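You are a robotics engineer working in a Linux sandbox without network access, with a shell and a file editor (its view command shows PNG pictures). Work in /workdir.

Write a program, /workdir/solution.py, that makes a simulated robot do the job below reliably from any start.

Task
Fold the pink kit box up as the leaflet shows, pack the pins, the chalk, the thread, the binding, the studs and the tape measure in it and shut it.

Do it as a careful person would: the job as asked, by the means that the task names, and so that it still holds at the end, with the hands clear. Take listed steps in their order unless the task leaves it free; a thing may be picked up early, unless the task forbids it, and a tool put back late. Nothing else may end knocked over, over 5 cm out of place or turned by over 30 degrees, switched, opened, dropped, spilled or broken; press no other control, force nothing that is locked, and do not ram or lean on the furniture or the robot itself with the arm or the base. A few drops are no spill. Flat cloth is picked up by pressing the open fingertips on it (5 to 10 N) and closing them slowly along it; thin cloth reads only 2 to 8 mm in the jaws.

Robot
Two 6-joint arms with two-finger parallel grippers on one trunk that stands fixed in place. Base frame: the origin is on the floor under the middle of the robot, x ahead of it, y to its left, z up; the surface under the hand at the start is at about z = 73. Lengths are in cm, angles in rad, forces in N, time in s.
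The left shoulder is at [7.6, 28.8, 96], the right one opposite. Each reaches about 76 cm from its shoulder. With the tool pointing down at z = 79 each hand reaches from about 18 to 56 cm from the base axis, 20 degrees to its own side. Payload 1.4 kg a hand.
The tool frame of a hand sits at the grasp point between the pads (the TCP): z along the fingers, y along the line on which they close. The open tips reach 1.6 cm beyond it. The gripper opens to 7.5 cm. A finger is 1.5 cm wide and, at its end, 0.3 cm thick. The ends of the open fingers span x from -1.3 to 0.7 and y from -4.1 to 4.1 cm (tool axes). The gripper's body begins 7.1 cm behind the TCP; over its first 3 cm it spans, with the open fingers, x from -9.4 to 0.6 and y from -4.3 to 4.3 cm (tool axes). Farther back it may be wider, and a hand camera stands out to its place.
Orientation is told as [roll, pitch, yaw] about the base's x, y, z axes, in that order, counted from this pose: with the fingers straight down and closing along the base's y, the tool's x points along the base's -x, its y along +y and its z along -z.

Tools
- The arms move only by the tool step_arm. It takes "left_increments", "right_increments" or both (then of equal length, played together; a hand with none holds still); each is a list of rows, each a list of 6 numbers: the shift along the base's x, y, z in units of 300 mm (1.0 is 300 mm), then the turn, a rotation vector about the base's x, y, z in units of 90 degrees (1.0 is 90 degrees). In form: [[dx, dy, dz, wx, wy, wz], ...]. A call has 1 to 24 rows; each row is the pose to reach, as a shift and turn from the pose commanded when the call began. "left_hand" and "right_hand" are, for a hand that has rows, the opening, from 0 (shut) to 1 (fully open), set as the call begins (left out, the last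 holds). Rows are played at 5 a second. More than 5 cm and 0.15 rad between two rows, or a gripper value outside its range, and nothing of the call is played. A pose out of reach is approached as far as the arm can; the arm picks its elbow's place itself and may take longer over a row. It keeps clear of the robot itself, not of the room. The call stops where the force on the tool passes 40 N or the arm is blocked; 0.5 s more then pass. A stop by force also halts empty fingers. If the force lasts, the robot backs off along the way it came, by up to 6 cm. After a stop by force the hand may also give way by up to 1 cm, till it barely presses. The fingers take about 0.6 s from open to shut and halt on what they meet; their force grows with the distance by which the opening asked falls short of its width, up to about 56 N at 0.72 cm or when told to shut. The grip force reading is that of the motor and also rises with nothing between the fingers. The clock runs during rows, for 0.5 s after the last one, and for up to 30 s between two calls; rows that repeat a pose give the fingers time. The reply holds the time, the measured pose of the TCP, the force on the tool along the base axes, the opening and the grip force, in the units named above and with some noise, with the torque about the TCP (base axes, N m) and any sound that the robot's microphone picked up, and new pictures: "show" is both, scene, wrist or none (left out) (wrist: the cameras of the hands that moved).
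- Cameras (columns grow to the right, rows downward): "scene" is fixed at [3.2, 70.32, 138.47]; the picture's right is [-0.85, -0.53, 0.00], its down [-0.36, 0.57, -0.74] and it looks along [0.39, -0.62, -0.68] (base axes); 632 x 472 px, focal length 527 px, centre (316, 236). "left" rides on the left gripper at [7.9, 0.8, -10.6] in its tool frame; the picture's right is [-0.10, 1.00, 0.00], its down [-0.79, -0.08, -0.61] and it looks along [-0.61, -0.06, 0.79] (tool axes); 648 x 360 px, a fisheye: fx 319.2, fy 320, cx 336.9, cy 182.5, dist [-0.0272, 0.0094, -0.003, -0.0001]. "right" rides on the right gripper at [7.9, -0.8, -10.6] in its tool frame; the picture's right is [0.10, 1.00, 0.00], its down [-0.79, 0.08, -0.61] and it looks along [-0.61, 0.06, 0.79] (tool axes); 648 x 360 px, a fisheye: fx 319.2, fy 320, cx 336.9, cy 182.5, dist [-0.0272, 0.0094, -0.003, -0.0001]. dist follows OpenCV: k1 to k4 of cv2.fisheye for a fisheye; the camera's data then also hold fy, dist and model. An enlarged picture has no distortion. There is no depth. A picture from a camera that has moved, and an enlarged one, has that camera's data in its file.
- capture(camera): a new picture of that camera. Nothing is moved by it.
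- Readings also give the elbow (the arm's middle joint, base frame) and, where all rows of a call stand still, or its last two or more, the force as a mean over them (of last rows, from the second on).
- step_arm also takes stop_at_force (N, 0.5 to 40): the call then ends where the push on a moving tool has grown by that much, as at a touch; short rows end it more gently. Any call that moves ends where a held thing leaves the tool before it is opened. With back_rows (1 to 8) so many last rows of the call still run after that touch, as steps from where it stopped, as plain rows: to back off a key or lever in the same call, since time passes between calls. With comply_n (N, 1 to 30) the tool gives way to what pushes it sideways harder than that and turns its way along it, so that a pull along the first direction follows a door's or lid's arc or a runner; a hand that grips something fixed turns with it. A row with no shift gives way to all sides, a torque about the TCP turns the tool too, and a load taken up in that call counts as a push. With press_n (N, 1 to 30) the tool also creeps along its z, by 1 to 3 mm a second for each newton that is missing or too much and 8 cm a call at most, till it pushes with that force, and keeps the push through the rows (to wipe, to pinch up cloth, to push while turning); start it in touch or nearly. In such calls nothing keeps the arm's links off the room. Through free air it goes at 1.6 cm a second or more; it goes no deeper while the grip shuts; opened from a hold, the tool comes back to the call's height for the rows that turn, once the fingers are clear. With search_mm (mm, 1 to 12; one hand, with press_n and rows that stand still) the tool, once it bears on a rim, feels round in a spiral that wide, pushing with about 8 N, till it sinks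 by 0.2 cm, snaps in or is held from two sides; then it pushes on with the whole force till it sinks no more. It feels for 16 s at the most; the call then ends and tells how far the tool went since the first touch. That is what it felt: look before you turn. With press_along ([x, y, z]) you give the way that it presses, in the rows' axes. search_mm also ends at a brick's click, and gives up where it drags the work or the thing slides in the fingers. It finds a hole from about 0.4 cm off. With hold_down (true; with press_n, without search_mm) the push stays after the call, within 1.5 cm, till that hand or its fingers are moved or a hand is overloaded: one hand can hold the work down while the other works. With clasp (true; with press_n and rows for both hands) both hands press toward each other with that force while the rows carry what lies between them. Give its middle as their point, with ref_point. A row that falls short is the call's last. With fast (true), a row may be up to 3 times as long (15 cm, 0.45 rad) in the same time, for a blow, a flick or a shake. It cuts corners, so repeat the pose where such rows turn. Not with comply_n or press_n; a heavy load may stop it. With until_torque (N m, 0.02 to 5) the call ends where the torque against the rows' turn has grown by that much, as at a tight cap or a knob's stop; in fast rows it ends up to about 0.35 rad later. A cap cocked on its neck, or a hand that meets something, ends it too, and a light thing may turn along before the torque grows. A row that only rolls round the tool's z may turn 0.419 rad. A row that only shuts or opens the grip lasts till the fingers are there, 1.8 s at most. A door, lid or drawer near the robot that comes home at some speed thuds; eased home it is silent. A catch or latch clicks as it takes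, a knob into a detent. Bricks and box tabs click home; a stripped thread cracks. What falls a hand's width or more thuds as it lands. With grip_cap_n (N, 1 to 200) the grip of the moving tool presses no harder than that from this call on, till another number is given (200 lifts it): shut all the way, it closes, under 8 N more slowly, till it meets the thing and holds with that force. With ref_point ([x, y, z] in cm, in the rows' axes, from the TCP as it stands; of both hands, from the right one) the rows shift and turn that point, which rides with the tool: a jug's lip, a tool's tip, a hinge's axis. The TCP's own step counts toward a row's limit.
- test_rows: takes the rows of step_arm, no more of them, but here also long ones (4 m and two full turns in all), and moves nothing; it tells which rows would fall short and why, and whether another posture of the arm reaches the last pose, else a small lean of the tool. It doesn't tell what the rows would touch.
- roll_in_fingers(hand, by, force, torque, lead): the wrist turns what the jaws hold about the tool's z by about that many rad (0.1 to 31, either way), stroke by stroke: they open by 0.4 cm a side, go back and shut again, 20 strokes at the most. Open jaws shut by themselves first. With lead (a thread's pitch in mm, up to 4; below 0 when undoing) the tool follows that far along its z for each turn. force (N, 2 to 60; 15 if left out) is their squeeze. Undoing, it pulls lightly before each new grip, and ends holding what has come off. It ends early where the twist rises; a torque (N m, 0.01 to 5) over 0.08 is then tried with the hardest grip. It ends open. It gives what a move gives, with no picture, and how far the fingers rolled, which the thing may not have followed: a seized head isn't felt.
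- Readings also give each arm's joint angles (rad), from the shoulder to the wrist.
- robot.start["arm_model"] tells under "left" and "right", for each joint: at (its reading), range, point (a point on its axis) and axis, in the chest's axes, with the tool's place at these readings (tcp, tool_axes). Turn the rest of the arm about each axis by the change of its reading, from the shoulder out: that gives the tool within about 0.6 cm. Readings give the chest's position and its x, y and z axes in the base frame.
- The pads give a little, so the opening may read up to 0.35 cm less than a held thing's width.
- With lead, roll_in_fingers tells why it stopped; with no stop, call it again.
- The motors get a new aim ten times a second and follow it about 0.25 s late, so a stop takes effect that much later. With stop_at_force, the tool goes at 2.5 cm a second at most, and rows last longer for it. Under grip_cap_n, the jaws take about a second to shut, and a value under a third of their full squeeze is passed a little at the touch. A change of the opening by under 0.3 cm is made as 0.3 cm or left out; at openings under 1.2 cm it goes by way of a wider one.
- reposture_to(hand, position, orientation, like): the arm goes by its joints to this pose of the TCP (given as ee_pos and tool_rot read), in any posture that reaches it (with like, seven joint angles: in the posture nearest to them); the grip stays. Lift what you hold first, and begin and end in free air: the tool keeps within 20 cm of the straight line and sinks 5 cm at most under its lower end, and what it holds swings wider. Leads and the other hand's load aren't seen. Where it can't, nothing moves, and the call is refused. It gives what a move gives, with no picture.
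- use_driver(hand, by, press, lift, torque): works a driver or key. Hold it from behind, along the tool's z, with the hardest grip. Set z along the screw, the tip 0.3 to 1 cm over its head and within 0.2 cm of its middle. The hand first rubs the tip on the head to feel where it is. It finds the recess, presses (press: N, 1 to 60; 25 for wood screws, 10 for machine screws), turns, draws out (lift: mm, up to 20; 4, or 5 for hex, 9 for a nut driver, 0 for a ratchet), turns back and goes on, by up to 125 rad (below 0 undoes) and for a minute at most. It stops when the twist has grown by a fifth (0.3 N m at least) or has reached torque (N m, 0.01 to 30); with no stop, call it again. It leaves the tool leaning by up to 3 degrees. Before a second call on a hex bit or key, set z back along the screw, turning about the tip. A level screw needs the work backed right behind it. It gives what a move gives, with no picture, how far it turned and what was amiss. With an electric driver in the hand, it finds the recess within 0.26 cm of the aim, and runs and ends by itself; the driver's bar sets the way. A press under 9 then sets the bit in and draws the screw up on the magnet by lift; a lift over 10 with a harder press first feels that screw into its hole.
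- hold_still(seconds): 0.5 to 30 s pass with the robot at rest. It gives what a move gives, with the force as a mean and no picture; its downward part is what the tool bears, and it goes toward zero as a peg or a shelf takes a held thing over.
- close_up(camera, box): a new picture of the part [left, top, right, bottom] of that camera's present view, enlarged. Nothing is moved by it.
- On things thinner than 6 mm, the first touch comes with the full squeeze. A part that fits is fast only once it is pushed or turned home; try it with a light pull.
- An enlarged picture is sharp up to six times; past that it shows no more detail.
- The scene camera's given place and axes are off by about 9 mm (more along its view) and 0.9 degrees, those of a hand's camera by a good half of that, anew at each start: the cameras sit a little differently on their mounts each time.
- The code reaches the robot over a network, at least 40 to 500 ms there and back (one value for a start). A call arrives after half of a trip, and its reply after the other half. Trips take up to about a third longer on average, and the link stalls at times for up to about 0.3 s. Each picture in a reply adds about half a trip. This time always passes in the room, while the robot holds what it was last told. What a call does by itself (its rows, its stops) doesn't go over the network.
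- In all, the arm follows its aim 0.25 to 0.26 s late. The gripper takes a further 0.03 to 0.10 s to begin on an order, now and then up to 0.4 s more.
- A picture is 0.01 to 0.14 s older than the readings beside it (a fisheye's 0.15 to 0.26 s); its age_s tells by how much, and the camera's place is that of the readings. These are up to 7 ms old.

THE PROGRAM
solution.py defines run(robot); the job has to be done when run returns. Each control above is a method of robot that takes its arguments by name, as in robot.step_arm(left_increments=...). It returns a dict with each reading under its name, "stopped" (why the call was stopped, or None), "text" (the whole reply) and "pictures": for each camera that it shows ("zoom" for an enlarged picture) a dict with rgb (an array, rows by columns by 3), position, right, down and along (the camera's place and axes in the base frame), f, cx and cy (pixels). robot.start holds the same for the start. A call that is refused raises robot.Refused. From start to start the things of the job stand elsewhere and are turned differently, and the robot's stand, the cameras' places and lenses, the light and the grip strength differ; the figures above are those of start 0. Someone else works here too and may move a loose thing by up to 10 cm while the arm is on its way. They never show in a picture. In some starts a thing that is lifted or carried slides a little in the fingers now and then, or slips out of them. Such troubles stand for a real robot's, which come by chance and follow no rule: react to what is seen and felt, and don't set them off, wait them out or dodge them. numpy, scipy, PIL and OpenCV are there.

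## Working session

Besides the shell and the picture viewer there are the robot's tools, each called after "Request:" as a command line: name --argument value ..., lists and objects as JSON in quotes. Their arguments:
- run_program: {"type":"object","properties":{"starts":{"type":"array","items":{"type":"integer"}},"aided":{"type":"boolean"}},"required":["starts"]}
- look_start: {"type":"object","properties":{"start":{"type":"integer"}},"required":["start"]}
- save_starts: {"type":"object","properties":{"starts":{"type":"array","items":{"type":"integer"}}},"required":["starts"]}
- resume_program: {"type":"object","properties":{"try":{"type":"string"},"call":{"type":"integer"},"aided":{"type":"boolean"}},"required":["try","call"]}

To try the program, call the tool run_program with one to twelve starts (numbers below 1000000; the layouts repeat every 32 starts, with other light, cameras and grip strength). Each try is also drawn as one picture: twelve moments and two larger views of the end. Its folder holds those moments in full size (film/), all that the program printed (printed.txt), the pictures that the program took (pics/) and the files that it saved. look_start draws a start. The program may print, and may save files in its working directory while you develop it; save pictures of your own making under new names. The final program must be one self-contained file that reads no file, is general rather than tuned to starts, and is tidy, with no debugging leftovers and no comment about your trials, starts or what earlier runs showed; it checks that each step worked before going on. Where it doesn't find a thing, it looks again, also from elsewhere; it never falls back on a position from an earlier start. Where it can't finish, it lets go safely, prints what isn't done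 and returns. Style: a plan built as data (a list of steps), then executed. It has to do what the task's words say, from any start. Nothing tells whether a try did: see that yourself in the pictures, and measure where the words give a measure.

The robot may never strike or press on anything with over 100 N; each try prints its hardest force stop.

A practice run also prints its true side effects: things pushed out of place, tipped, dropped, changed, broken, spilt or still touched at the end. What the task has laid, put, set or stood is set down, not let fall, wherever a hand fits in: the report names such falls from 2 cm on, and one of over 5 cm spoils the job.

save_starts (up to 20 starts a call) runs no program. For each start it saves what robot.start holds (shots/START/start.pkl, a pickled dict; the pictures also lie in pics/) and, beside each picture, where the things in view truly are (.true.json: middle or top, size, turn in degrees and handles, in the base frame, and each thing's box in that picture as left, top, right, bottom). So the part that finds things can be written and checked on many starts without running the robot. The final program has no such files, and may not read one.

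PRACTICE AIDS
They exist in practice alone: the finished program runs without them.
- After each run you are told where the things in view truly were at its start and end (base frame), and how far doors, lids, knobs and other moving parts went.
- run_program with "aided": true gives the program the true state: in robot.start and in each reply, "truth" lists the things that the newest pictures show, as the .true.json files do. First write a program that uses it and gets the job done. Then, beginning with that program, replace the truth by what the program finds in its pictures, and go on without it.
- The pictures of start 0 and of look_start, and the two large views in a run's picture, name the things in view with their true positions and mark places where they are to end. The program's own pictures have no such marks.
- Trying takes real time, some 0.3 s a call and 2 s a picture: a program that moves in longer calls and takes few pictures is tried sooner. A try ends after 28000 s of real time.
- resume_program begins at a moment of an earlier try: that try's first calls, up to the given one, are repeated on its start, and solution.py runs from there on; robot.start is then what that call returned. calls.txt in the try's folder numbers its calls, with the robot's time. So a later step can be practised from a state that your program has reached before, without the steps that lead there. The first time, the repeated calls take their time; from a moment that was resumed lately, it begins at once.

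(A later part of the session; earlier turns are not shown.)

```bash
cd /workdir && cat /tmp/g1.py; cat /tmp/f4.py; cat src/t_state.py; cat src/k_plan.py
```

```text
exec(open('/tmp/f4.py').read().split("if __name__")[0])
rig,plan=load('098_61','07',0)
im=cv2.resize(draw(rig),None,fx=2,fy=2,interpolation=0); print(im.shape,CORNER,CELL)
sc=cv2.imread('/workdir/runs/098_start61/pics/000_scene.png'); h=max(im.shape[0],sc.shape[0]); P=lambda a:np.pad(a,((0,h-a.shape[0]),(0,0),(0,0)))
cv2.imwrite('/tmp/a.png',np.hstack([P(im),P(sc)]))
spots,cost,came=rig.routes(rig.handles()); ok=np.isfinite(cost); print(len(spots),ok.sum())
for w in range(-180,180,18):
    m=abs(wrap(spots[:,2]-w))<3.1; F=lying(spots[m]); R=rig.rate_best(RaiseFront().ways(rig,rig.belief.angles),F); R2=rig.rate_best(RollOver().ways(rig,{**rig.belief.angles,**RaiseFront.outcome}),F)
    print(w,m.sum(),(m&ok).sum(),'raise',(R>.3).sum(),((R>.3)&ok[m]).sum(),'roll',(R2>.3).sum(),((R2>.3)&ok[m]).sum())
exec(open('/workdir/src/t_state.py').read())
def draw(rig,pts=()):
    r=rig.room; im=np.zeros((*r.to_tall.shape,3),np.uint8)+40; im[r.to_edge>0]=(120,170,210); im[r.to_board<0]=(90,90,90); im[r.to_tall<0]=(0,0,200); im[painted(outlines(rig.belief.frames()))]=(200,150,250)
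    for p in pts: cv2.circle(im,tuple(((p[:2]-CORNER)/CELL)[::-1].astype(int).tolist()),3,(0,255,0),-1)
    return im[::-1,::-1]
def loadno(f):
    d=pickle.load(open(f,'rb'))
    class R: start=d['reply']
    rig=Bench(R); rig.belief=Belief(*d['belief']); rig.room=Room.__new__(Room); rig.room.__dict__.update(d['room']); rig.things,rig.packed=d['things'],d['packed']; return rig,d
if __name__=='__main__':
  ims=[]
  for f in glob.glob('/workdir/runs/087_start44/noway*'):
    rig,d=loadno(f); h=d['hand']; sp,path=rig.flight(h,d['goal'],d['floor']); P=np.r_[[rig.tool(h)],stacked(path)]; g=rig.clearances(h,P)
    print(h,P[0,:3,3],joints(h,P[0]),P[-1,:3,3],sp,g.min(1),g[:,0],g[:,-1]); b=balls(h,P[g[4].argmin()]); w=b[(lookup(rig.room.to_tall,b)-BALLS[:,3]).argmin()]; print(w); ims.append(draw(rig,[w]))
  for run,pre in (('084_43','21'),('084_45','16'),('084_46','19'),('084_42','18'),('084_67','18'),('084_71','18'),('084_72','18')):
    rig,plan=load(run,pre); ims.append(draw(rig))
  ims+=[0*ims[0]]*(-len(ims)%4); cv2.imwrite('/tmp/a.png',np.vstack([np.hstack(ims[i:i+4]) for i in range(0,len(ims),4)]))
# load(run, prefix) -> offline rig at a saved state
import pickle,time,sys,glob
exec(''.join(open(f).read() for f in sorted(glob.glob('/workdir/src/[a-k]_*.py'))))
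np.set_printoptions(precision=2,suppress=True,linewidth=200)
def load(run,pre,k=0):
    r=glob.glob('/workdir/runs/'+run.replace('_','_start')+('' if '_' in run else '*'))[0]; d=pickle.load(open(sorted(glob.glob(r+f'/state_{pre}*'))[k],'rb')); s=int(r.split('start')[1])%32
    class R: start=pickle.load(open(f'/workdir/shots/{s}/start.pkl','rb'))
    rig=Bench(R); rig.belief=Belief(*d['belief']); rig.room=Room.__new__(Room); rig.room.__dict__.update(d['room']); rig.things,rig.packed=d['things'],d['packed']
    rig.reply=dict(rig.reply)
    for h,a in d['arms'].items():
        T=a['aim']['pose']; rig.reply[h+'_ee_pos']=T[:3,3]; rig.reply[h+'_tool_rot']=Rotation.from_matrix(T[:3,:3]@FINGERS_DOWN).as_euler('xyz'); rig.arms[h].restart(rig.reply)
    return rig,make_plan(d['first'],OTHER[d['first']])
def explain(rig,way,frame=None):
    frame=rig.frame if frame is None else frame
    for h in HANDS:
        for a in getattr(way,h):
            a=a.within(frame); e=rig.belief.x[SLOT[h]]; q=joints(h,a.pose)-e[:6]; c=a.command(h)-e[:6]; rm=lambda q:np.minimum(q-LIMITS[0],LIMITS[1]-q)
            print(h,a.pose[:3,3].round(0),'room',rm(q).min().round(2),'j',rm(q).argmin()+1,'cmd',rm(c).min().round(2),'j',rm(c).argmin()+1,'trunk',trunk_gap(h,a.pose).round(1),'room',rig.room_gap(balls(h,a.pose),BALLS[:,3]).round(1),'lean',norm(chain(h,c+e[:6])[0][:3,3]-a.pose[:3,3]).round(1))
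    if len(way.hold): print('stance',rig.find_stance(way,rig.belief.angles,frame)[0])


# ---------------------------------------------------------------- the job

class Bench(Site):
    """The site, with what is known of the things to pack."""

    def __init__(self, robot):
        super().__init__(robot)
        self.sights = []

    def foot_at(self, place):
        """The height above the table of what lies under a place."""
        if card_gap(self.belief.frames(), np.array([*place[:2], TABLE + CARD / 2])) < 0.1:
            return CARD
        return BOARD if self.room is None or lookup(self.room.to_board, place[None])[0] < 0 else 0

    def spot_thing(self, name, views, miss, within=14):
        """Note where these views show a thing, if any does; its yaw stays as near as it can to what it was."""
        fits = [fit for view in views for fit in find_thing(view, THINGS[name], self.foot_at)
                if fit[0] < miss and (name not in self.things or norm(fit[1][:2] - self.things[name][0][:2]) < within)]
        if not fits:
            return False
        _, spot, foot = min(fits, key=lambda fit: fit[0])
        yaw = self.things[name][0][2] if name in self.things else 0
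        self.things[name] = np.array([*spot[:2], yaw if THINGS[name].round else yaw + wrap(2 * (spot[2] - yaw)) / 2]), foot
        x, y, _ = carried(np.linalg.inv(self.frame), [(*spot[:2], TABLE)])[0]
        self.packed.pop(name, None)
        if abs(x) < 9.2 and abs(y) < 6.6:
            self.packed[name] = np.array([x, y, spot[2] - self.belief.spot[2]])
        return True

    def view(self, camera):
        shot = self.picture(camera)
        return self.belief.true_view(shot.view, shot.tool)

    def locate(self, name, hand, miss=0.3):
        """Measure where a thing lies, and return whether the hand's camera shows it from where it is."""
        if self.spot_thing(name, [self.view(hand)], miss):
            return True
        self.hunt(name)
        return False

    def hunt(self, name):
        """Look for a thing from above where it last was, then all over the table."""
        targets = [self.things[name][0][:2]] if name in self.things else []
        for target in targets + [(x, y) for y in (-20, 0, 20, -35, 35) for x in (52, 32)]:
            hand = 'right' if target[1] < 5 else 'left'
            for _ in self.tour(hand, np.array(target), 1, (15,), 5):
                if self.spot_thing(name, [self.view(hand), self.view('scene')], 0.3, np.inf):
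                    return
        raise Trouble(f'the {name} cannot be found')

    def carry(self, hand, name, lifted, above, put):
        """Carry the gripped thing up, over to an aim above the box and down, and let go of it there."""
        width = self.width(hand)
        self.move(hand, lifted, pace=2)
        if self.width(hand) > width - 1:
            self.fly(hand, above.within(self.frame).pose, floor=3)
        if self.width(hand) > width - 1:
            self.look(hand)
            self.follow(hand, [put.shifted(2.2 * UP)], pace=1.5, free=True)
            self.follow(hand, [put], pace=0.6)
        if self.width(hand) < width - 1:
            self.hunt(name)
            raise Trouble(f'the {name} slipped out')
        self.grip(hand, width + 1)
        self.follow(hand, [above], pace=2, rest=2)
        self.things[name] = np.array([*carried(self.frame, [(*THINGS[name].slot, 0)])[0, :2], self.belief.spot[2] + 90]), CARD
        self.packed[name] = np.array([*THINGS[name].slot, 90])

    def viewpoints(self, hand, target, count, heights):
        """Poses, as unlike each other as may be, from which a hand's camera looks at a place on the table."""
        height, lean, azimuth, roll = np.array(list(product(heights, (0, 18, 36), range(0, 360, 45), range(0, 360, 30)))).T
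        ahead = np.c_[polar(azimuth), 0 * azimuth]
        axes = axes_of(ahead * polar(lean)[:, 1:] - UP * polar(lean)[:, :1], -ahead) @ rot(UP, roll[:, None])
        eye, sight = axes @ (7.9, 0, -10.6), axes @ (-0.61, 0, 0.79)
        places = (*target, TABLE) - eye + sight * ((height + eye[:, 2]) / np.minimum(sight[:, 2], -0.1))[:, None]
        poses = pose(places, axes)[sight[:, 2] < -0.5]
        q = joints(hand, poses)
        poses = poses[(joint_room(q) > 0.15) & (abs(q[:, 0]) < 1.22) & (self.clearances(hand, poses).min(0) > 2.5)]
        chosen, q = [], joints(hand, poses)
        novelty = -poses[:, 2, :3] @ (-0.61, 0, 0.79)
        for _ in range(min(count, len(poses))):
            chosen.append(novelty.argmax())
            novelty = norm(q[:, None] - q[chosen]).min(1)
        return poses[sorted(chosen, key=lambda k: q[k, 5])]

    def tour(self, hand, target, count, heights, floor):
        """Stop with the open hand at each viewpoint to which there is a free way."""
        self.park(OTHER[hand])
        for T in self.viewpoints(hand, target, count, heights):
            if self.flight(hand, T, floor)[0] > -1:
                self.fly(hand, T, JAWS, floor)
                yield

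    def chart(self, *cameras):
        """Look at the box, and add the pictures to the map of the table and the things on it."""
        shots = [self.picture(camera) for camera in cameras]
        if not self.belief.spot.any():
            self.belief.expect_spot(self.search([self.belief], shots).belief.spot)
        self.see(shots)
        self.sights += [(self.belief.true_view(shot.view, shot.tool), shot.hidden) for shot in shots]
        for name in THINGS:
            self.spot_thing(name, [view for view, _ in self.sights[-len(shots):]], 0.2 if name in self.things else 0.5)
        self.room = Room(self.sights, self.belief.frames(), np.array([spot[:2] for spot, _ in self.things.values()]))

    def survey(self):
        """Find everything, and learn the errors of the arms and cameras by viewing the flat blank from several sides."""
        for hand in HANDS:
            shot = self.picture(hand)
            self.belief.see_fingers(shot.view, shot.tool)
        self.chart('scene', *HANDS)
        for hand in HANDS:
            self.park(hand)
        self.chart('scene')
        for hand, y, count in (('right', 7, 4), ('left', -6, 3), ('left', 14, 3)):
            target = min(carried(self.frame, [(x, y + dy, 0) for x in (-6, 6) for dy in (-8, 8)])[:, :2],
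                         key=lambda place: norm(place - SHOULDER[hand][:2]))
            for _ in self.tour(hand, target, count, (9, 13), 4):
                self.chart(hand)
        for name in THINGS:
            if name not in self.things:
                self.hunt(name)

    def find_again(self):
        """Look at the box from high up with each hand in turn, and find it wherever it is and however its lid stands."""
        shots = [self.picture(hand) for hand in HANDS for _ in self.tour(hand, self.belief.spot[:2], 2, (24, 28), 15)]
        self.park('right')
        self.see(shots + [self.picture('scene')], [lid_angles(total) for total in (0, 25, 50, 75, 100)] if self.packed else [])

    def retreat(self):
        """Let go of the card and take both hands up and away, whichever can go first."""
        for hand in 2 * HANDS:
            if not self.parked(hand):
                with suppress(Trouble):
                    here = Aim(self.tool(hand))
                    self.move(hand, [here], pace=2, width=max(3, self.width(hand) + 1), rest=2)
                    if self.clearances(hand, here.pose)[2:].min() < 2:
                        self.move(hand, [here.backed(4), here.backed(4).shifted(4 * UP)], pace=1.5)
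                with suppress(Trouble):
                    self.park(hand)


def make_plan(first, second):
    """The leaflet's steps, then the packing, then the lid; first and second name the two sides."""
    on_lid = tuple(product((0, 6, -6), (13, 20, 4)))
    at_the_ends, on_flap = ((0, -3), (0, 26), (7, 22), (-7, 22), (5, -3), (-5, -3)), ((7, 30), (-7, 30))
    plan = []
    for side in (first, second):
        plan += [Prise(f'{side} side', 1.2), Fold(f'{side} side', 146, 76)]
    plan += [Ear(f'{side} front ear', on_lid, 16) for side in (first, second)]
    plan += [Prise('inner wall', 0.4, 37), RaiseFront(), RollOver()]
    plan += [Ear(f'{side} back ear', at_the_ends + on_flap, 10) for side in (first, second)]
    for side in (first, second):
        plan += [Prise(f'{side} wing', 1.0), Fold(f'{side} wing', 156, 87)]
    plan += [Prise('lid flap', 1.0), Fold('lid flap', 102, 52)]
    # The back ears are checked once more, for one that has been brushed outward pins the back wall down.
    plan += [Ear(f'{side} back ear', at_the_ends, 10) for side in (first, second)]
    plan += [Pack(name) for name in THINGS]
    return plan + [CreaseLid(), Shut()]


def best_plan(rig):
    """The plan that begins with the side that is easier to get at."""
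    spots, cost, _ = rig.routes(rig.handles())
    return max(make_plan('left', 'right'), make_plan('right', 'left'), key=lambda plan: rig.best_spot(spots, cost, plan[:2])[0])


def execute(rig, plan, at=0):
    """Do each step until it is seen to be done, going back to the one before if that has come undone."""
    while at < len(plan):
        step = plan[at]
        if step.done(rig):
            at += 1
        elif at and not plan[at - 1].done(rig):
            at -= 1
        elif rig.tries[step] == step.tries:
            return plan[at:]
        else:
            rig.tries[step] += 1
            rig.worked |= Counter(step.outcome)
            try:
                step.perform(rig, rig.prepare([later for later in plan[at:] if not later.done(rig)]))
            except Trouble as trouble:
                print(f'While {step}: {trouble}')
                recover(rig)
    return []


def recover(rig):
    for _ in range(3):
        try:
            rig.retreat()
            rig.belief.loosen(0.7, 2, 4)
            rig.find_again()
            return
        except Trouble as trouble:
            print(f'While drawing back: {trouble}')


def run(robot):
    rig = Bench(robot)
    try:
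        rig.survey()
        left = execute(rig, best_plan(rig))
    except Trouble as trouble:
        left = [f'everything ({trouble})']
    with suppress(Trouble):
        rig.retreat()
    print('Not done: ' + ', '.join(map(str, left)) if left else 'The box is folded, packed and shut.')
```

```bash
cd /workdir && cat src/g_site.py
```

```text
# ---------------------------------------------------------------- hands on the card

@dataclass(frozen=True)
class Section:
    """An upright plane across a crease, in the box's frame: u runs outward from the origin, v up from the table.

    The jaws close within this plane, the camera is on one side of it, and the tool may be pitched out of it.
    """
    origin: tuple
    outward: tuple
    facing: int = 1
    pitch: float = 0

    @classmethod
    def across(cls, crease, facing, pitch=0, along=0.0):
        """At a crease of the flat blank, shifted along it toward the camera's side."""
        panel = BLANK[crease]
        return cls(tuple(panel.hinge + along * facing * np.array(panel.outward)[::-1] * (-1, 1)), panel.outward, facing, pitch)

    def vector(self, uv):
        return np.array((*self.outward, 0.0)) * uv[0] + UP * uv[1]

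    def tip(self, uv, tilt, off=0.0, force=(0, 0), bearing=None):
        """The wrist tilted outward, and at uv the point between the fingertips, or that off cm farther out.

        The force acts there too, unless bearing says how far out it does.
        """
        axes = axes_of(self.vector(-polar(90 - tilt)), self.facing * np.cross(UP, self.vector((1, 0)))) @ rot(Y, self.pitch)
        place = (*self.origin, 0) + self.vector(uv - off * polar(-tilt)) - TIP * axes[:, 2]
        outer = axes[:, 1] @ self.vector(polar(-tilt))
        return Aim(pose(place, axes), self.vector(force), np.array([0, outer * (off if bearing is None else bearing), TIP]))

    def grip(self, angle, radius, press=0):
        """Holding by its faces a flap that stands at this angle, and pressing its crease onto the table."""
        aim = self.tip((0, CARD / 2) + radius * polar(angle), 90 - angle, force=(0, -press))
        return replace(aim, point=((*self.origin, 0) - aim.pose[:3, 3]) @ aim.pose[:3, :3])


@dataclass(frozen=True)
class Grasp:
    """The left hand taking a flap of this length, at rest at this angle, by its faces."""
    section: Section
    length: float
    rest: float

    @property
    def tilt(self):
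        return float(np.clip(66 - self.rest, 0, 40))

    @property
    def overlap(self):
        lowest = 0.45 + 0.75 * abs(np.sin(np.radians(self.section.pitch)))
        return min(2.2, (self.length * polar(self.rest)[1] - lowest) / polar(self.tilt)[0])

    @property
    def radius(self):
        return self.length - self.overlap - 0.3 * min(1, abs(90 - self.tilt - self.rest) / 28)

    def scoop(self, out, width=3.3):
        """The outer finger reaching under the flap's edge, so far out from it."""
        tip = self.length * polar(self.rest) - self.overlap * polar(90 - self.tilt) + (0.15 + out, 0)
        return self.section.tip(tip, self.tilt, width / 2)

    def at(self, angle, press=0):
        return self.section.grip(angle, self.radius, press)

    def above(self):
        return self.scoop(1.1).backed(6)

    def aims(self):
        return [self.above(), self.scoop(1.1), self.at(90 - self.tilt, 4)]

    def take(self, rig):
        """From above, close the jaws on the flap."""
        if self.overlap < 0.4:
            raise Trouble('the flap lies too flat')
        rig.follow('left', [self.scoop(1.1).backed(3)], pace=1.5, width=3.3, free=True)
        rig.follow('left', [self.scoop(1.1), self.scoop(0.1)], pace=0.7)
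        rig.follow('left', [self.scoop(0.1, 1.5)], width=1.5, cap=40)
        rig.follow('left', [self.at(90 - self.tilt)], pace=0.6, width=0, rest=4)
        if not 0.05 < rig.width('left') < 0.7:
            raise Trouble('the flap is not between the jaws')

    def swing(self, rig, start, end):
        rig.follow('left', [self.at(angle, 5) for angle in np.linspace(start, end, int(abs(end - start) / 6) + 2)])

    def let_go(self, rig, angle, rest):
        """Open as far as the flap springs back from this angle, and draw off it."""
        rig.follow('left', [self.at(angle)], pace=0.8)
        rig.grip('left', max(3, 2 * self.length * abs(polar(angle - rest)[1]) + 1.2), rest=3)
        rig.follow('left', [self.at(angle).backed(6)], pace=2, rest=2)


PITCHES = 0, 10, -10, 20, -20, 30, -30


# ---------------------------------------------------------------- where to work

EASY, FIT = 2.0, 0.7
# The share of an aim's force that must be reached; the right hand only holds down.
NEEDED = {'left': 1.0, 'right': 0.68}
LIFTED = 17


@dataclass(frozen=True)
class Way:
    """A way to do a step: its choice, the aims in the box's frame that the hands must reach, and its drawback.

    With points to hold, the right hand presses the box down at one of them, in a stance found for the purpose.
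    With the poses of the card's panels, a wrist that comes low has to keep clear of them.
    """
    choice: object
    left: list = ()
    right: list = ()
    drawback: float = 0
    hold: list = ()
    stance: Aim = None
    card: np.ndarray = None


class Site(Rig):
    """The rig, with the means to judge where the box should lie and to bring it there."""

    def __init__(self, robot):
        super().__init__(robot)
        self.tries = Counter()

    def lenience(self, step):
        """The degrees by which a fold may fall short, once doing it again has not helped."""
        return 3 * max(0, self.tries[step] - 1)

    def ease(self, hand, aim):
        """How comfortably an arm takes up each of a stack of aims; below 0 it cannot."""
        errors = self.belief.x[SLOT[hand]]

        def gap_as_read(q):
            return trunk_gap(hand, twisted(chain(hand, q)[0], np.r_[-errors[10:13], 0, 0, 0]))

        q = joints(hand, aim.pose) - errors[:6]
        ease = 10 * joint_room(q)
        near = ease > 0
        aim = replace(aim, pose=aim.pose[near], force=np.broadcast_to(aim.force, (len(near), 3))[near])
        limits = [ease[near], gap_as_read(q[near]) - 0.8, self.room_gap(balls(hand, aim.pose), BALLS[:, 3]) + 1]
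        if aim.force.any():
            q, lean = aim.leaning(hand)
            limits += [10 * joint_room(q - errors[:6]) + 0.7, gap_as_read(q - errors[:6]) - 0.3, MAX_LEAN + 0.7 - NEEDED[hand] * lean]
        ease[near] = np.min(limits, 0)
        return ease

    def wrist_ease(self, hand, T, frames, card):
        """How well the wrist's motor clears the table, the surroundings and the card, with the box at each of the frames."""
        motor = motor_balls(hand, *chain(hand, joints(hand, T))[1:])
        local = carried(np.linalg.inv(frames), motor)
        gaps = np.minimum(card_gap(card, local), local[..., 2]).min(-1) - MOTOR
        return np.minimum(gaps - 0.5, self.room_gap(motor, MOTOR))

    def rate(self, way, frames, bar=0):
        """The least ease along a way, for the box lying at each of the frames; exact only where above the bar."""
        rating = np.full(len(frames), EASY)
        if len(way.hold):
            rating = np.minimum(rating, (68 - norm((carried(frames, way.hold) - SHOULDER['right'])[..., :2]).min(-1)) / 4)
        for hand in HANDS:
            for aim in getattr(way, hand)[::-1]:
                alive = rating > bar
                if alive.any():
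                    rating[alive] = np.minimum(rating[alive], self.ease(hand, aim.within(frames[alive])))
                    if way.card is not None and aim.pose[2, 2] > -0.75:
                        alive = rating > bar
                        rating[alive] = np.minimum(rating[alive], self.wrist_ease(hand, frames[alive] @ aim.pose, frames[alive], way.card))
        return rating

    def rate_best(self, ways, frames):
        """For each of the frames, the rating of the best of these ways, less its drawback; 0 if none will do."""
        best = np.zeros(len(frames))
        for way in ways:
            best = np.maximum(best, (1 - way.drawback) * self.rate(way, frames, best / (1 - way.drawback)))
        return best

    def find_stance(self, way, angles, frame):
        """How well the right hand can hold the box down clear of the card and the left arm, and the aim for it."""
        which, swing, tilt, roll = np.array(list(product(range(len(way.hold)), range(-60, 61, 20), range(10, 60, 9),
                                                         range(-120, 121, 30)))).T
        tips = carried(frame, way.hold)[which]
        ahead = tips - SHOULDER['right']
        ahead = np.c_[polar(np.degrees(np.arctan2(ahead[:, 1], ahead[:, 0])) + swing), 0 * swing]
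        axes = axes_of(ahead * polar(tilt)[:, 1:] - UP * polar(tilt)[:, :1], -ahead) @ rot(UP, roll[:, None])
        aim = Aim(pose(tips - TIP * axes[..., 2], axes), -14 * UP)
        rating = np.minimum(self.ease('right', aim), self.ease('right', aim.shifted(8 * UP)))
        for refused in self.refused:
            rating[norm(balls('right', aim.pose) - balls('right', refused)).max(-1) < 5] = 0
        alive = np.flatnonzero(rating > 0)
        poses = np.linalg.inv(frame) @ aim.pose
        rating[alive] = np.minimum(rating[alive], 1.3 * (body_gap(poses[alive], angles, 0) - 0.5))
        gap = np.where(rating > 0, 6.0, 0)
        for left in way.left:
            alive = np.flatnonzero(gap > 0)
            pressing = chain('right', replace(aim, pose=aim.pose[alive]).command('right'))[0]
            gap[alive] = np.minimum(gap[alive], arms_gap('right', np.array([aim.pose[alive], pressing]), frame @ left.pose).min(0))
        rating = np.minimum(rating, gap / 2)
        best = np.argmax(np.minimum(rating, 1.3) + gap / 8 - tilt / 200 - 0.03 * which - 9 * (rating <= 0))
        return rating[best], Aim(poses[best])

    def choose(self, ways, frame):
        """The best of these ways for the box lying there, and its rating."""
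        rated = [((1 - way.drawback) * self.rate(way, frame[None])[0], way) for way in ways]
        best = 0, None
        for rating, way in sorted(rated, key=lambda pair: -pair[0])[:3]:
            if rating > best[0] and len(way.hold):
                ease, stance = self.find_stance(way, self.belief.angles, frame)
                rating, way = min(rating, ease), replace(way, stance=stance)
            if rating > best[0]:
                best = rating, way
        return best

    def leeway(self, frames):
        """For the box at each of the frames: its gap to the surroundings, or its want of support."""
        rim = rim_points(fold(self.belief.angles))
        hull = cv2.convexHull(rim[:, :2].astype(np.float32))[:, 0]
        points = carried(frames, np.r_[rim[::20], np.c_[hull, 0 * hull[:, 0]]])
        gap = np.minimum(lookup(np.minimum(self.room.to_board, self.room.to_tall), points), norm(points[..., :2]) - 14).min(-1)
        floor = carried(frames, [(0, 0, 0), *[(*corner, 0) for corner in BLANK['floor'].outline]])
        support = lookup(self.room.to_edge, floor) - (7, -3, -3, -3, -3)
        return np.minimum(gap, support.min(-1))

    def approach(self, hand, aim, width, way):
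        """Fly to an aim over the box and look from there; follow the box if it has moved."""
        if not self.arms[OTHER[hand]].aim.force.any():
            self.park(OTHER[hand])
        for _ in range(3):
            self.fly(hand, aim.within(self.frame).pose, width, floor=3)
            shift = self.look(hand)
            if shift > 1 and self.rate(way, self.frame[None])[0] <= 0:
                raise Trouble('the box has moved out of reach')
            if shift < 2:
                return
        raise Trouble('the box does not lie still')

    def hold_down(self, way, force):
        """Press the box onto the table with the right hand's shut fingers."""
        self.approach('right', way.stance.shifted(8 * UP), 0, way)
        self.follow('right', [way.stance.shifted(3 * UP), way.stance.shifted(1.8 * UP)], pace=1.8, free=True)
        self.follow('right', [way.stance, replace(way.stance, force=-force * UP)], pace=0.5)

    def rehearse(self, way):
        """Ask the robot whether the left arm can go this way beside the right one."""
        aims = [replace(aim, pose=self.belief.read_tool('left', aim.pose)) for aim in (aim.within(self.frame) for aim in way.left)]
        commands = np.array([chain('left', aim.command('left'))[0] for aim in aims])
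        if 'other arm' in self.call('test_rows', left_increments=as_rows(self.arms['left'].command, commands))['text']:
            raise Trouble('the arms would meet')

    def lift_holder(self, way):
        self.follow('right', [way.stance, way.stance.shifted(8 * UP)], pace=2)

    def handles(self):
        """The ways to move the box: by a side that stands up, or else by the fingertips pressed on its floor."""
        angles, ways = self.belief.angles, []
        for side, facing, pitch in product(('left side', 'right side'), (1, -1), PITCHES):
            grasp = Grasp(Section.across(side, facing, pitch, 1), WALL, angles[side])
            if grasp.rest > LIFTED and body_gap(grasp.at(90).pose, angles, CARD, [side]) > 0.6:
                ways.append(Way((side, grasp), [grasp.at(90).backed(6), grasp.at(90)], drawback=abs(pitch) / 100))
        if max(angles['left side'], angles['right side']) < 45:
            for y, turn in product((-5, 5), range(0, 360, 90)):
                drag = Section((0, y), tuple(polar(turn))).tip((0, CARD), 0, force=(0, -9))
                ways.append(Way(None, [drag.shifted(7 * UP), drag], drawback=0.5))
        return ways

    def routes(self, handles):
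        """A grid of free spots, and the cheapest route to each: nodes count the spots unheld, then held by each handle."""
        here = self.belief.spot
        offsets = np.stack(np.meshgrid(np.arange(-40, 41, 2), np.arange(-60, 61, 2), np.arange(-180, 180, 6), indexing='ij'), -1)
        spots, away = here + offsets, norm(offsets * (1, 1, 0.4))
        inside = (away == 0) | (spots[..., 0] > 18) & (norm(spots[..., :2] - SHOULDER['left'][:2]) < 66)
        leeway = np.full(inside.shape, -np.inf)
        leeway[inside] = self.leeway(lying(spots[inside]))
        free = leeway > np.minimum(1.0, leeway[away == 0] - 0.8 + 0.15 * away)
        index = np.where(free, np.cumsum(free).reshape(free.shape) - 1, -1)
        spots, leeway, frames, count, start = spots[free], leeway[free], lying(spots[free]), free.sum(), index[away == 0][0]

        moves = [m for m in product((-1, 0, 1), repeat=3) if m > (0, 0, 0)]
        padded = np.pad(np.pad(index, ((1, 1), (1, 1), (0, 0)), constant_values=-1), ((0, 0), (0, 0), (1, 1)), 'wrap')
        pairs = [np.c_[np.arange(count), np.roll(padded, np.negative(m), (0, 1, 2))[1:-1, 1:-1, 1:-1][free],
                       np.full(count, round(10 * norm(np.array(m) * (2, 2, 1.5))))] for m in moves]
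        a, b, length = np.concatenate([pair[pair[:, 1] >= 0] for pair in pairs]).T
        links = []
        for layer, way in enumerate(handles, 1):
            ease = self.rate(way, frames)
            strain = 1 + 2 * way.drawback + 2 * np.maximum(0, 2.5 - leeway) + np.maximum(0, 1.5 - ease)
            ok = (ease[a] > 0.4) & (ease[b] > 0.4) & (bool(way.choice) | (spots[a, 2] == spots[b, 2]))
            stops = np.flatnonzero(ease > 0.4)
            takes = stops[self.rate(Way(None, way.choice[1].aims() if way.choice else []), frames[stops]) > 0.25]
            held, effort = layer * count, length[ok] / 40 * (strain[a[ok]] + strain[b[ok]])
            links += [(a[ok] + held, b[ok] + held, effort), (b[ok] + held, a[ok] + held, effort),
                      (takes, takes + held, np.full(len(takes), 60.0 if way.choice else 120.0)), (stops + held, stops, np.ones(len(stops)))]
        a, b, effort = map(np.concatenate, zip(*links))
        graph = sparse.coo_matrix((effort, (a, b)), ((len(handles) + 1) * count,) * 2).tocsr()
        cost, came = dijkstra(graph, indices=start, return_predecessors=True)
        return spots, cost[:count] + 8 * np.maximum(0, 3 - leeway), came

    def best_spot(self, spots, cost, steps):
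        """The worth and number of the spot that suits the first of these steps, and as many of the next as may be."""
        frames, angles = lying(spots), self.belief.angles
        ways, alive = steps[0].ways(self, angles), np.flatnonzero(np.isfinite(cost))
        worth = np.full(len(spots), -np.inf)
        worth[alive] = -cost[alive]
        for k, step in enumerate(steps[:6]):
            rating = self.rate_best(step.ways(self, angles), frames[alive])
            worth[alive] += np.interp(rating, (0, FIT, EASY), (0, 70, 90)) if k else np.interp(rating, (0, FIT, EASY), (-600, 0, 90))
            worth[alive[rating <= 0]] -= 0 if k else np.inf
            alive, angles = alive[rating > 0.5 * FIT], {**angles, **step.outcome}
        best = -np.inf, None
        for _ in range(25):
            spot = worth.argmax()
            if worth[spot] <= best[0]:
                break
            shortfall = self.rate_best(ways, frames[[spot]])[0] - self.choose(ways, frames[spot])[0]
            if shortfall < self.rate_best(ways, frames[[spot]])[0] and worth[spot] - 150 * shortfall > best[0]:
                best = worth[spot] - 150 * shortfall, spot
            worth[norm(np.c_[spots[:, :2] - spots[spot, :2], wrap(spots[:, 2] - spots[spot, 2]) / 3]) < 5] = -np.inf
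        return best

    def first_leg(self, steps):
        """The handle and the spots for the first part of the way to a better place, or nothing if there is none."""
        handles = self.handles()
        spots, cost, came = self.routes(handles)
        nodes = [self.best_spot(spots, cost, steps)[1]]
        if nodes[0] is None:
            raise Trouble('there is no place at which it can be done')
        while came[nodes[-1]] >= 0:
            nodes.append(came[nodes[-1]])
        layers, places = np.divmod(nodes[-2::-1], len(spots))
        if len(layers):
            path = spots[places[:layers.argmin()]]
            path[:, 2] = np.unwrap(path[:, 2], period=360)
            path[1:-1] = (path[:-2] + path[1:-1] + path[2:]) / 3
            return handles[layers[0] - 1], path

    def slide(self, handle, path):
        """Slide the box over the table through these spots."""
        planned = self.belief.spot.copy()
        side, grasp = handle.choice or (None, None)
        self.approach('left', grasp.above() if grasp else handle.left[0], 3.3 if grasp else 6, handle)
        shift = self.belief.spot - planned
        if norm(shift * (1, 1, 0.3)) > 2:
            return
        frames = lying(path + np.linspace(1, 0, len(path))[:, None] * shift)
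        if grasp:
            grasp = replace(grasp, rest=self.belief.angles[side])
            grasp.take(self)
            grasp.swing(self, 90 - grasp.tilt, 90)
            self.move('left', [grasp.at(90, 0.5).within(T) for T in frames], pace=2)
            self.belief.expect_spot(path[-1])
            self.belief.expect({side: max(grasp.rest, 50)}, 4)
            grasp.let_go(self, 90, self.belief.angles[side])
        else:
            above, drag = handle.left
            self.follow('left', [drag.shifted(1.2 * UP), drag.shifted(0), drag], pace=0.5)
            pulls = 4 * unit(np.diff(frames[:, :3, 3], axis=0))
            self.move('left', [replace(drag.within(T), force=drag.force + pull) for T, pull in zip(frames[1:], pulls)], pace=1, rest=2)
            self.belief.expect_spot(path[-1], 2)
            self.follow('left', [drag.shifted(0), above], pace=1.5)
        self.look('left', 'scene')

    def prepare(self, steps):
        """Bring the box to where the first of these steps can be done, and return the way to do it."""
        for _ in range(7):
            rating, way = self.choose(steps[0].ways(self, self.belief.angles), self.frame)
            leg = rating < FIT and self.first_leg(steps)
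            if not leg:
                break
            self.slide(*leg)
        if way is None:
            raise Trouble('the box does not lie where it can be worked on')
        return way
```

```bash
cd /workdir && python3 /tmp/g1.py; ls runs/098_start61 runs/098_start61/pics | head -80
```

```text
(440, 640, 3) [-10. -70.] 0.5
5372 5352
-180 71 70 raise 0 0 roll 6 6
-162 40 40 raise 0 0 roll 4 4
-144 28 28 raise 0 0 roll 9 9
-126 45 45 raise 0 0 roll 0 0
-108 70 69 raise 0 0 roll 0 0
-90 87 87 raise 0 0 roll 0 0
-72 120 120 raise 0 0 roll 0 0
-54 133 133 raise 0 0 roll 2 2
-36 109 109 raise 7 7 roll 21 21
-18 95 95 raise 6 6 roll 20 20
0 96 95 raise 0 0 roll 11 11
18 51 51 raise 0 0 roll 13 13
36 40 40 raise 0 0 roll 15 15
54 75 75 raise 0 0 roll 40 40
72 99 98 raise 0 0 roll 49 48
90 106 106 raise 0 0 roll 41 41
108 116 116 raise 0 0 roll 18 18
126 145 145 raise 0 0 roll 8 8
144 138 138 raise 0 0 roll 2 2
162 111 108 raise 0 0 roll 2 2
runs/098_start61:
calls.txt
detail.txt
film
film.png
free.txt
looks.pkl
pics
printed.txt
solution.py
state_00_0129.7.pkl
state_00_0161.1.pkl
state_01_0187.9.pkl
state_01_0241.2.pkl
state_02_0292.4.pkl
state_02_0320.1.pkl
state_03_0347.3.pkl
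state_03_0375.5.pkl
state_04_0430.2.pkl
state_05_0497.8.pkl
state_05_0536.5.pkl
state_06_0696.2.pkl
state_06_0724.9.pkl
state_06_0829.1.pkl
state_06_1001.8.pkl
state_06_1135.7.pkl
state_07_0752.3.pkl
state_07_0858.2.pkl
state_07_0933.8.pkl
state_07_1067.7.pkl
state_07_1163.9.pkl
state_07_1200.5.pkl

runs/098_start61/pics:
000_left.json
000_left.png
000_right.json
000_right.png
000_scene.json
000_scene.png
001_left.json
001_left.png
002_right.json
002_right.png
003_scene.json
003_scene.png
004_left.json
004_left.png
005_right.json
005_right.png
009_scene.json
009_scene.png
013_right.json
013_right.png
017_right.json
017_right.png
021_right.json
021_right.png
024_right.json
024_right.png
031_left.json
031_left.png
034_left.json
034_left.png
040_left.json
040_left.png
041_scene.json
041_scene.png
047_left.json
047_left.png
051_left.json
051_left.png
054_left.json
054_left.png
059_left.json
059_left.png
070_left.json
070_left.png
074_left.json
074_left.png
```

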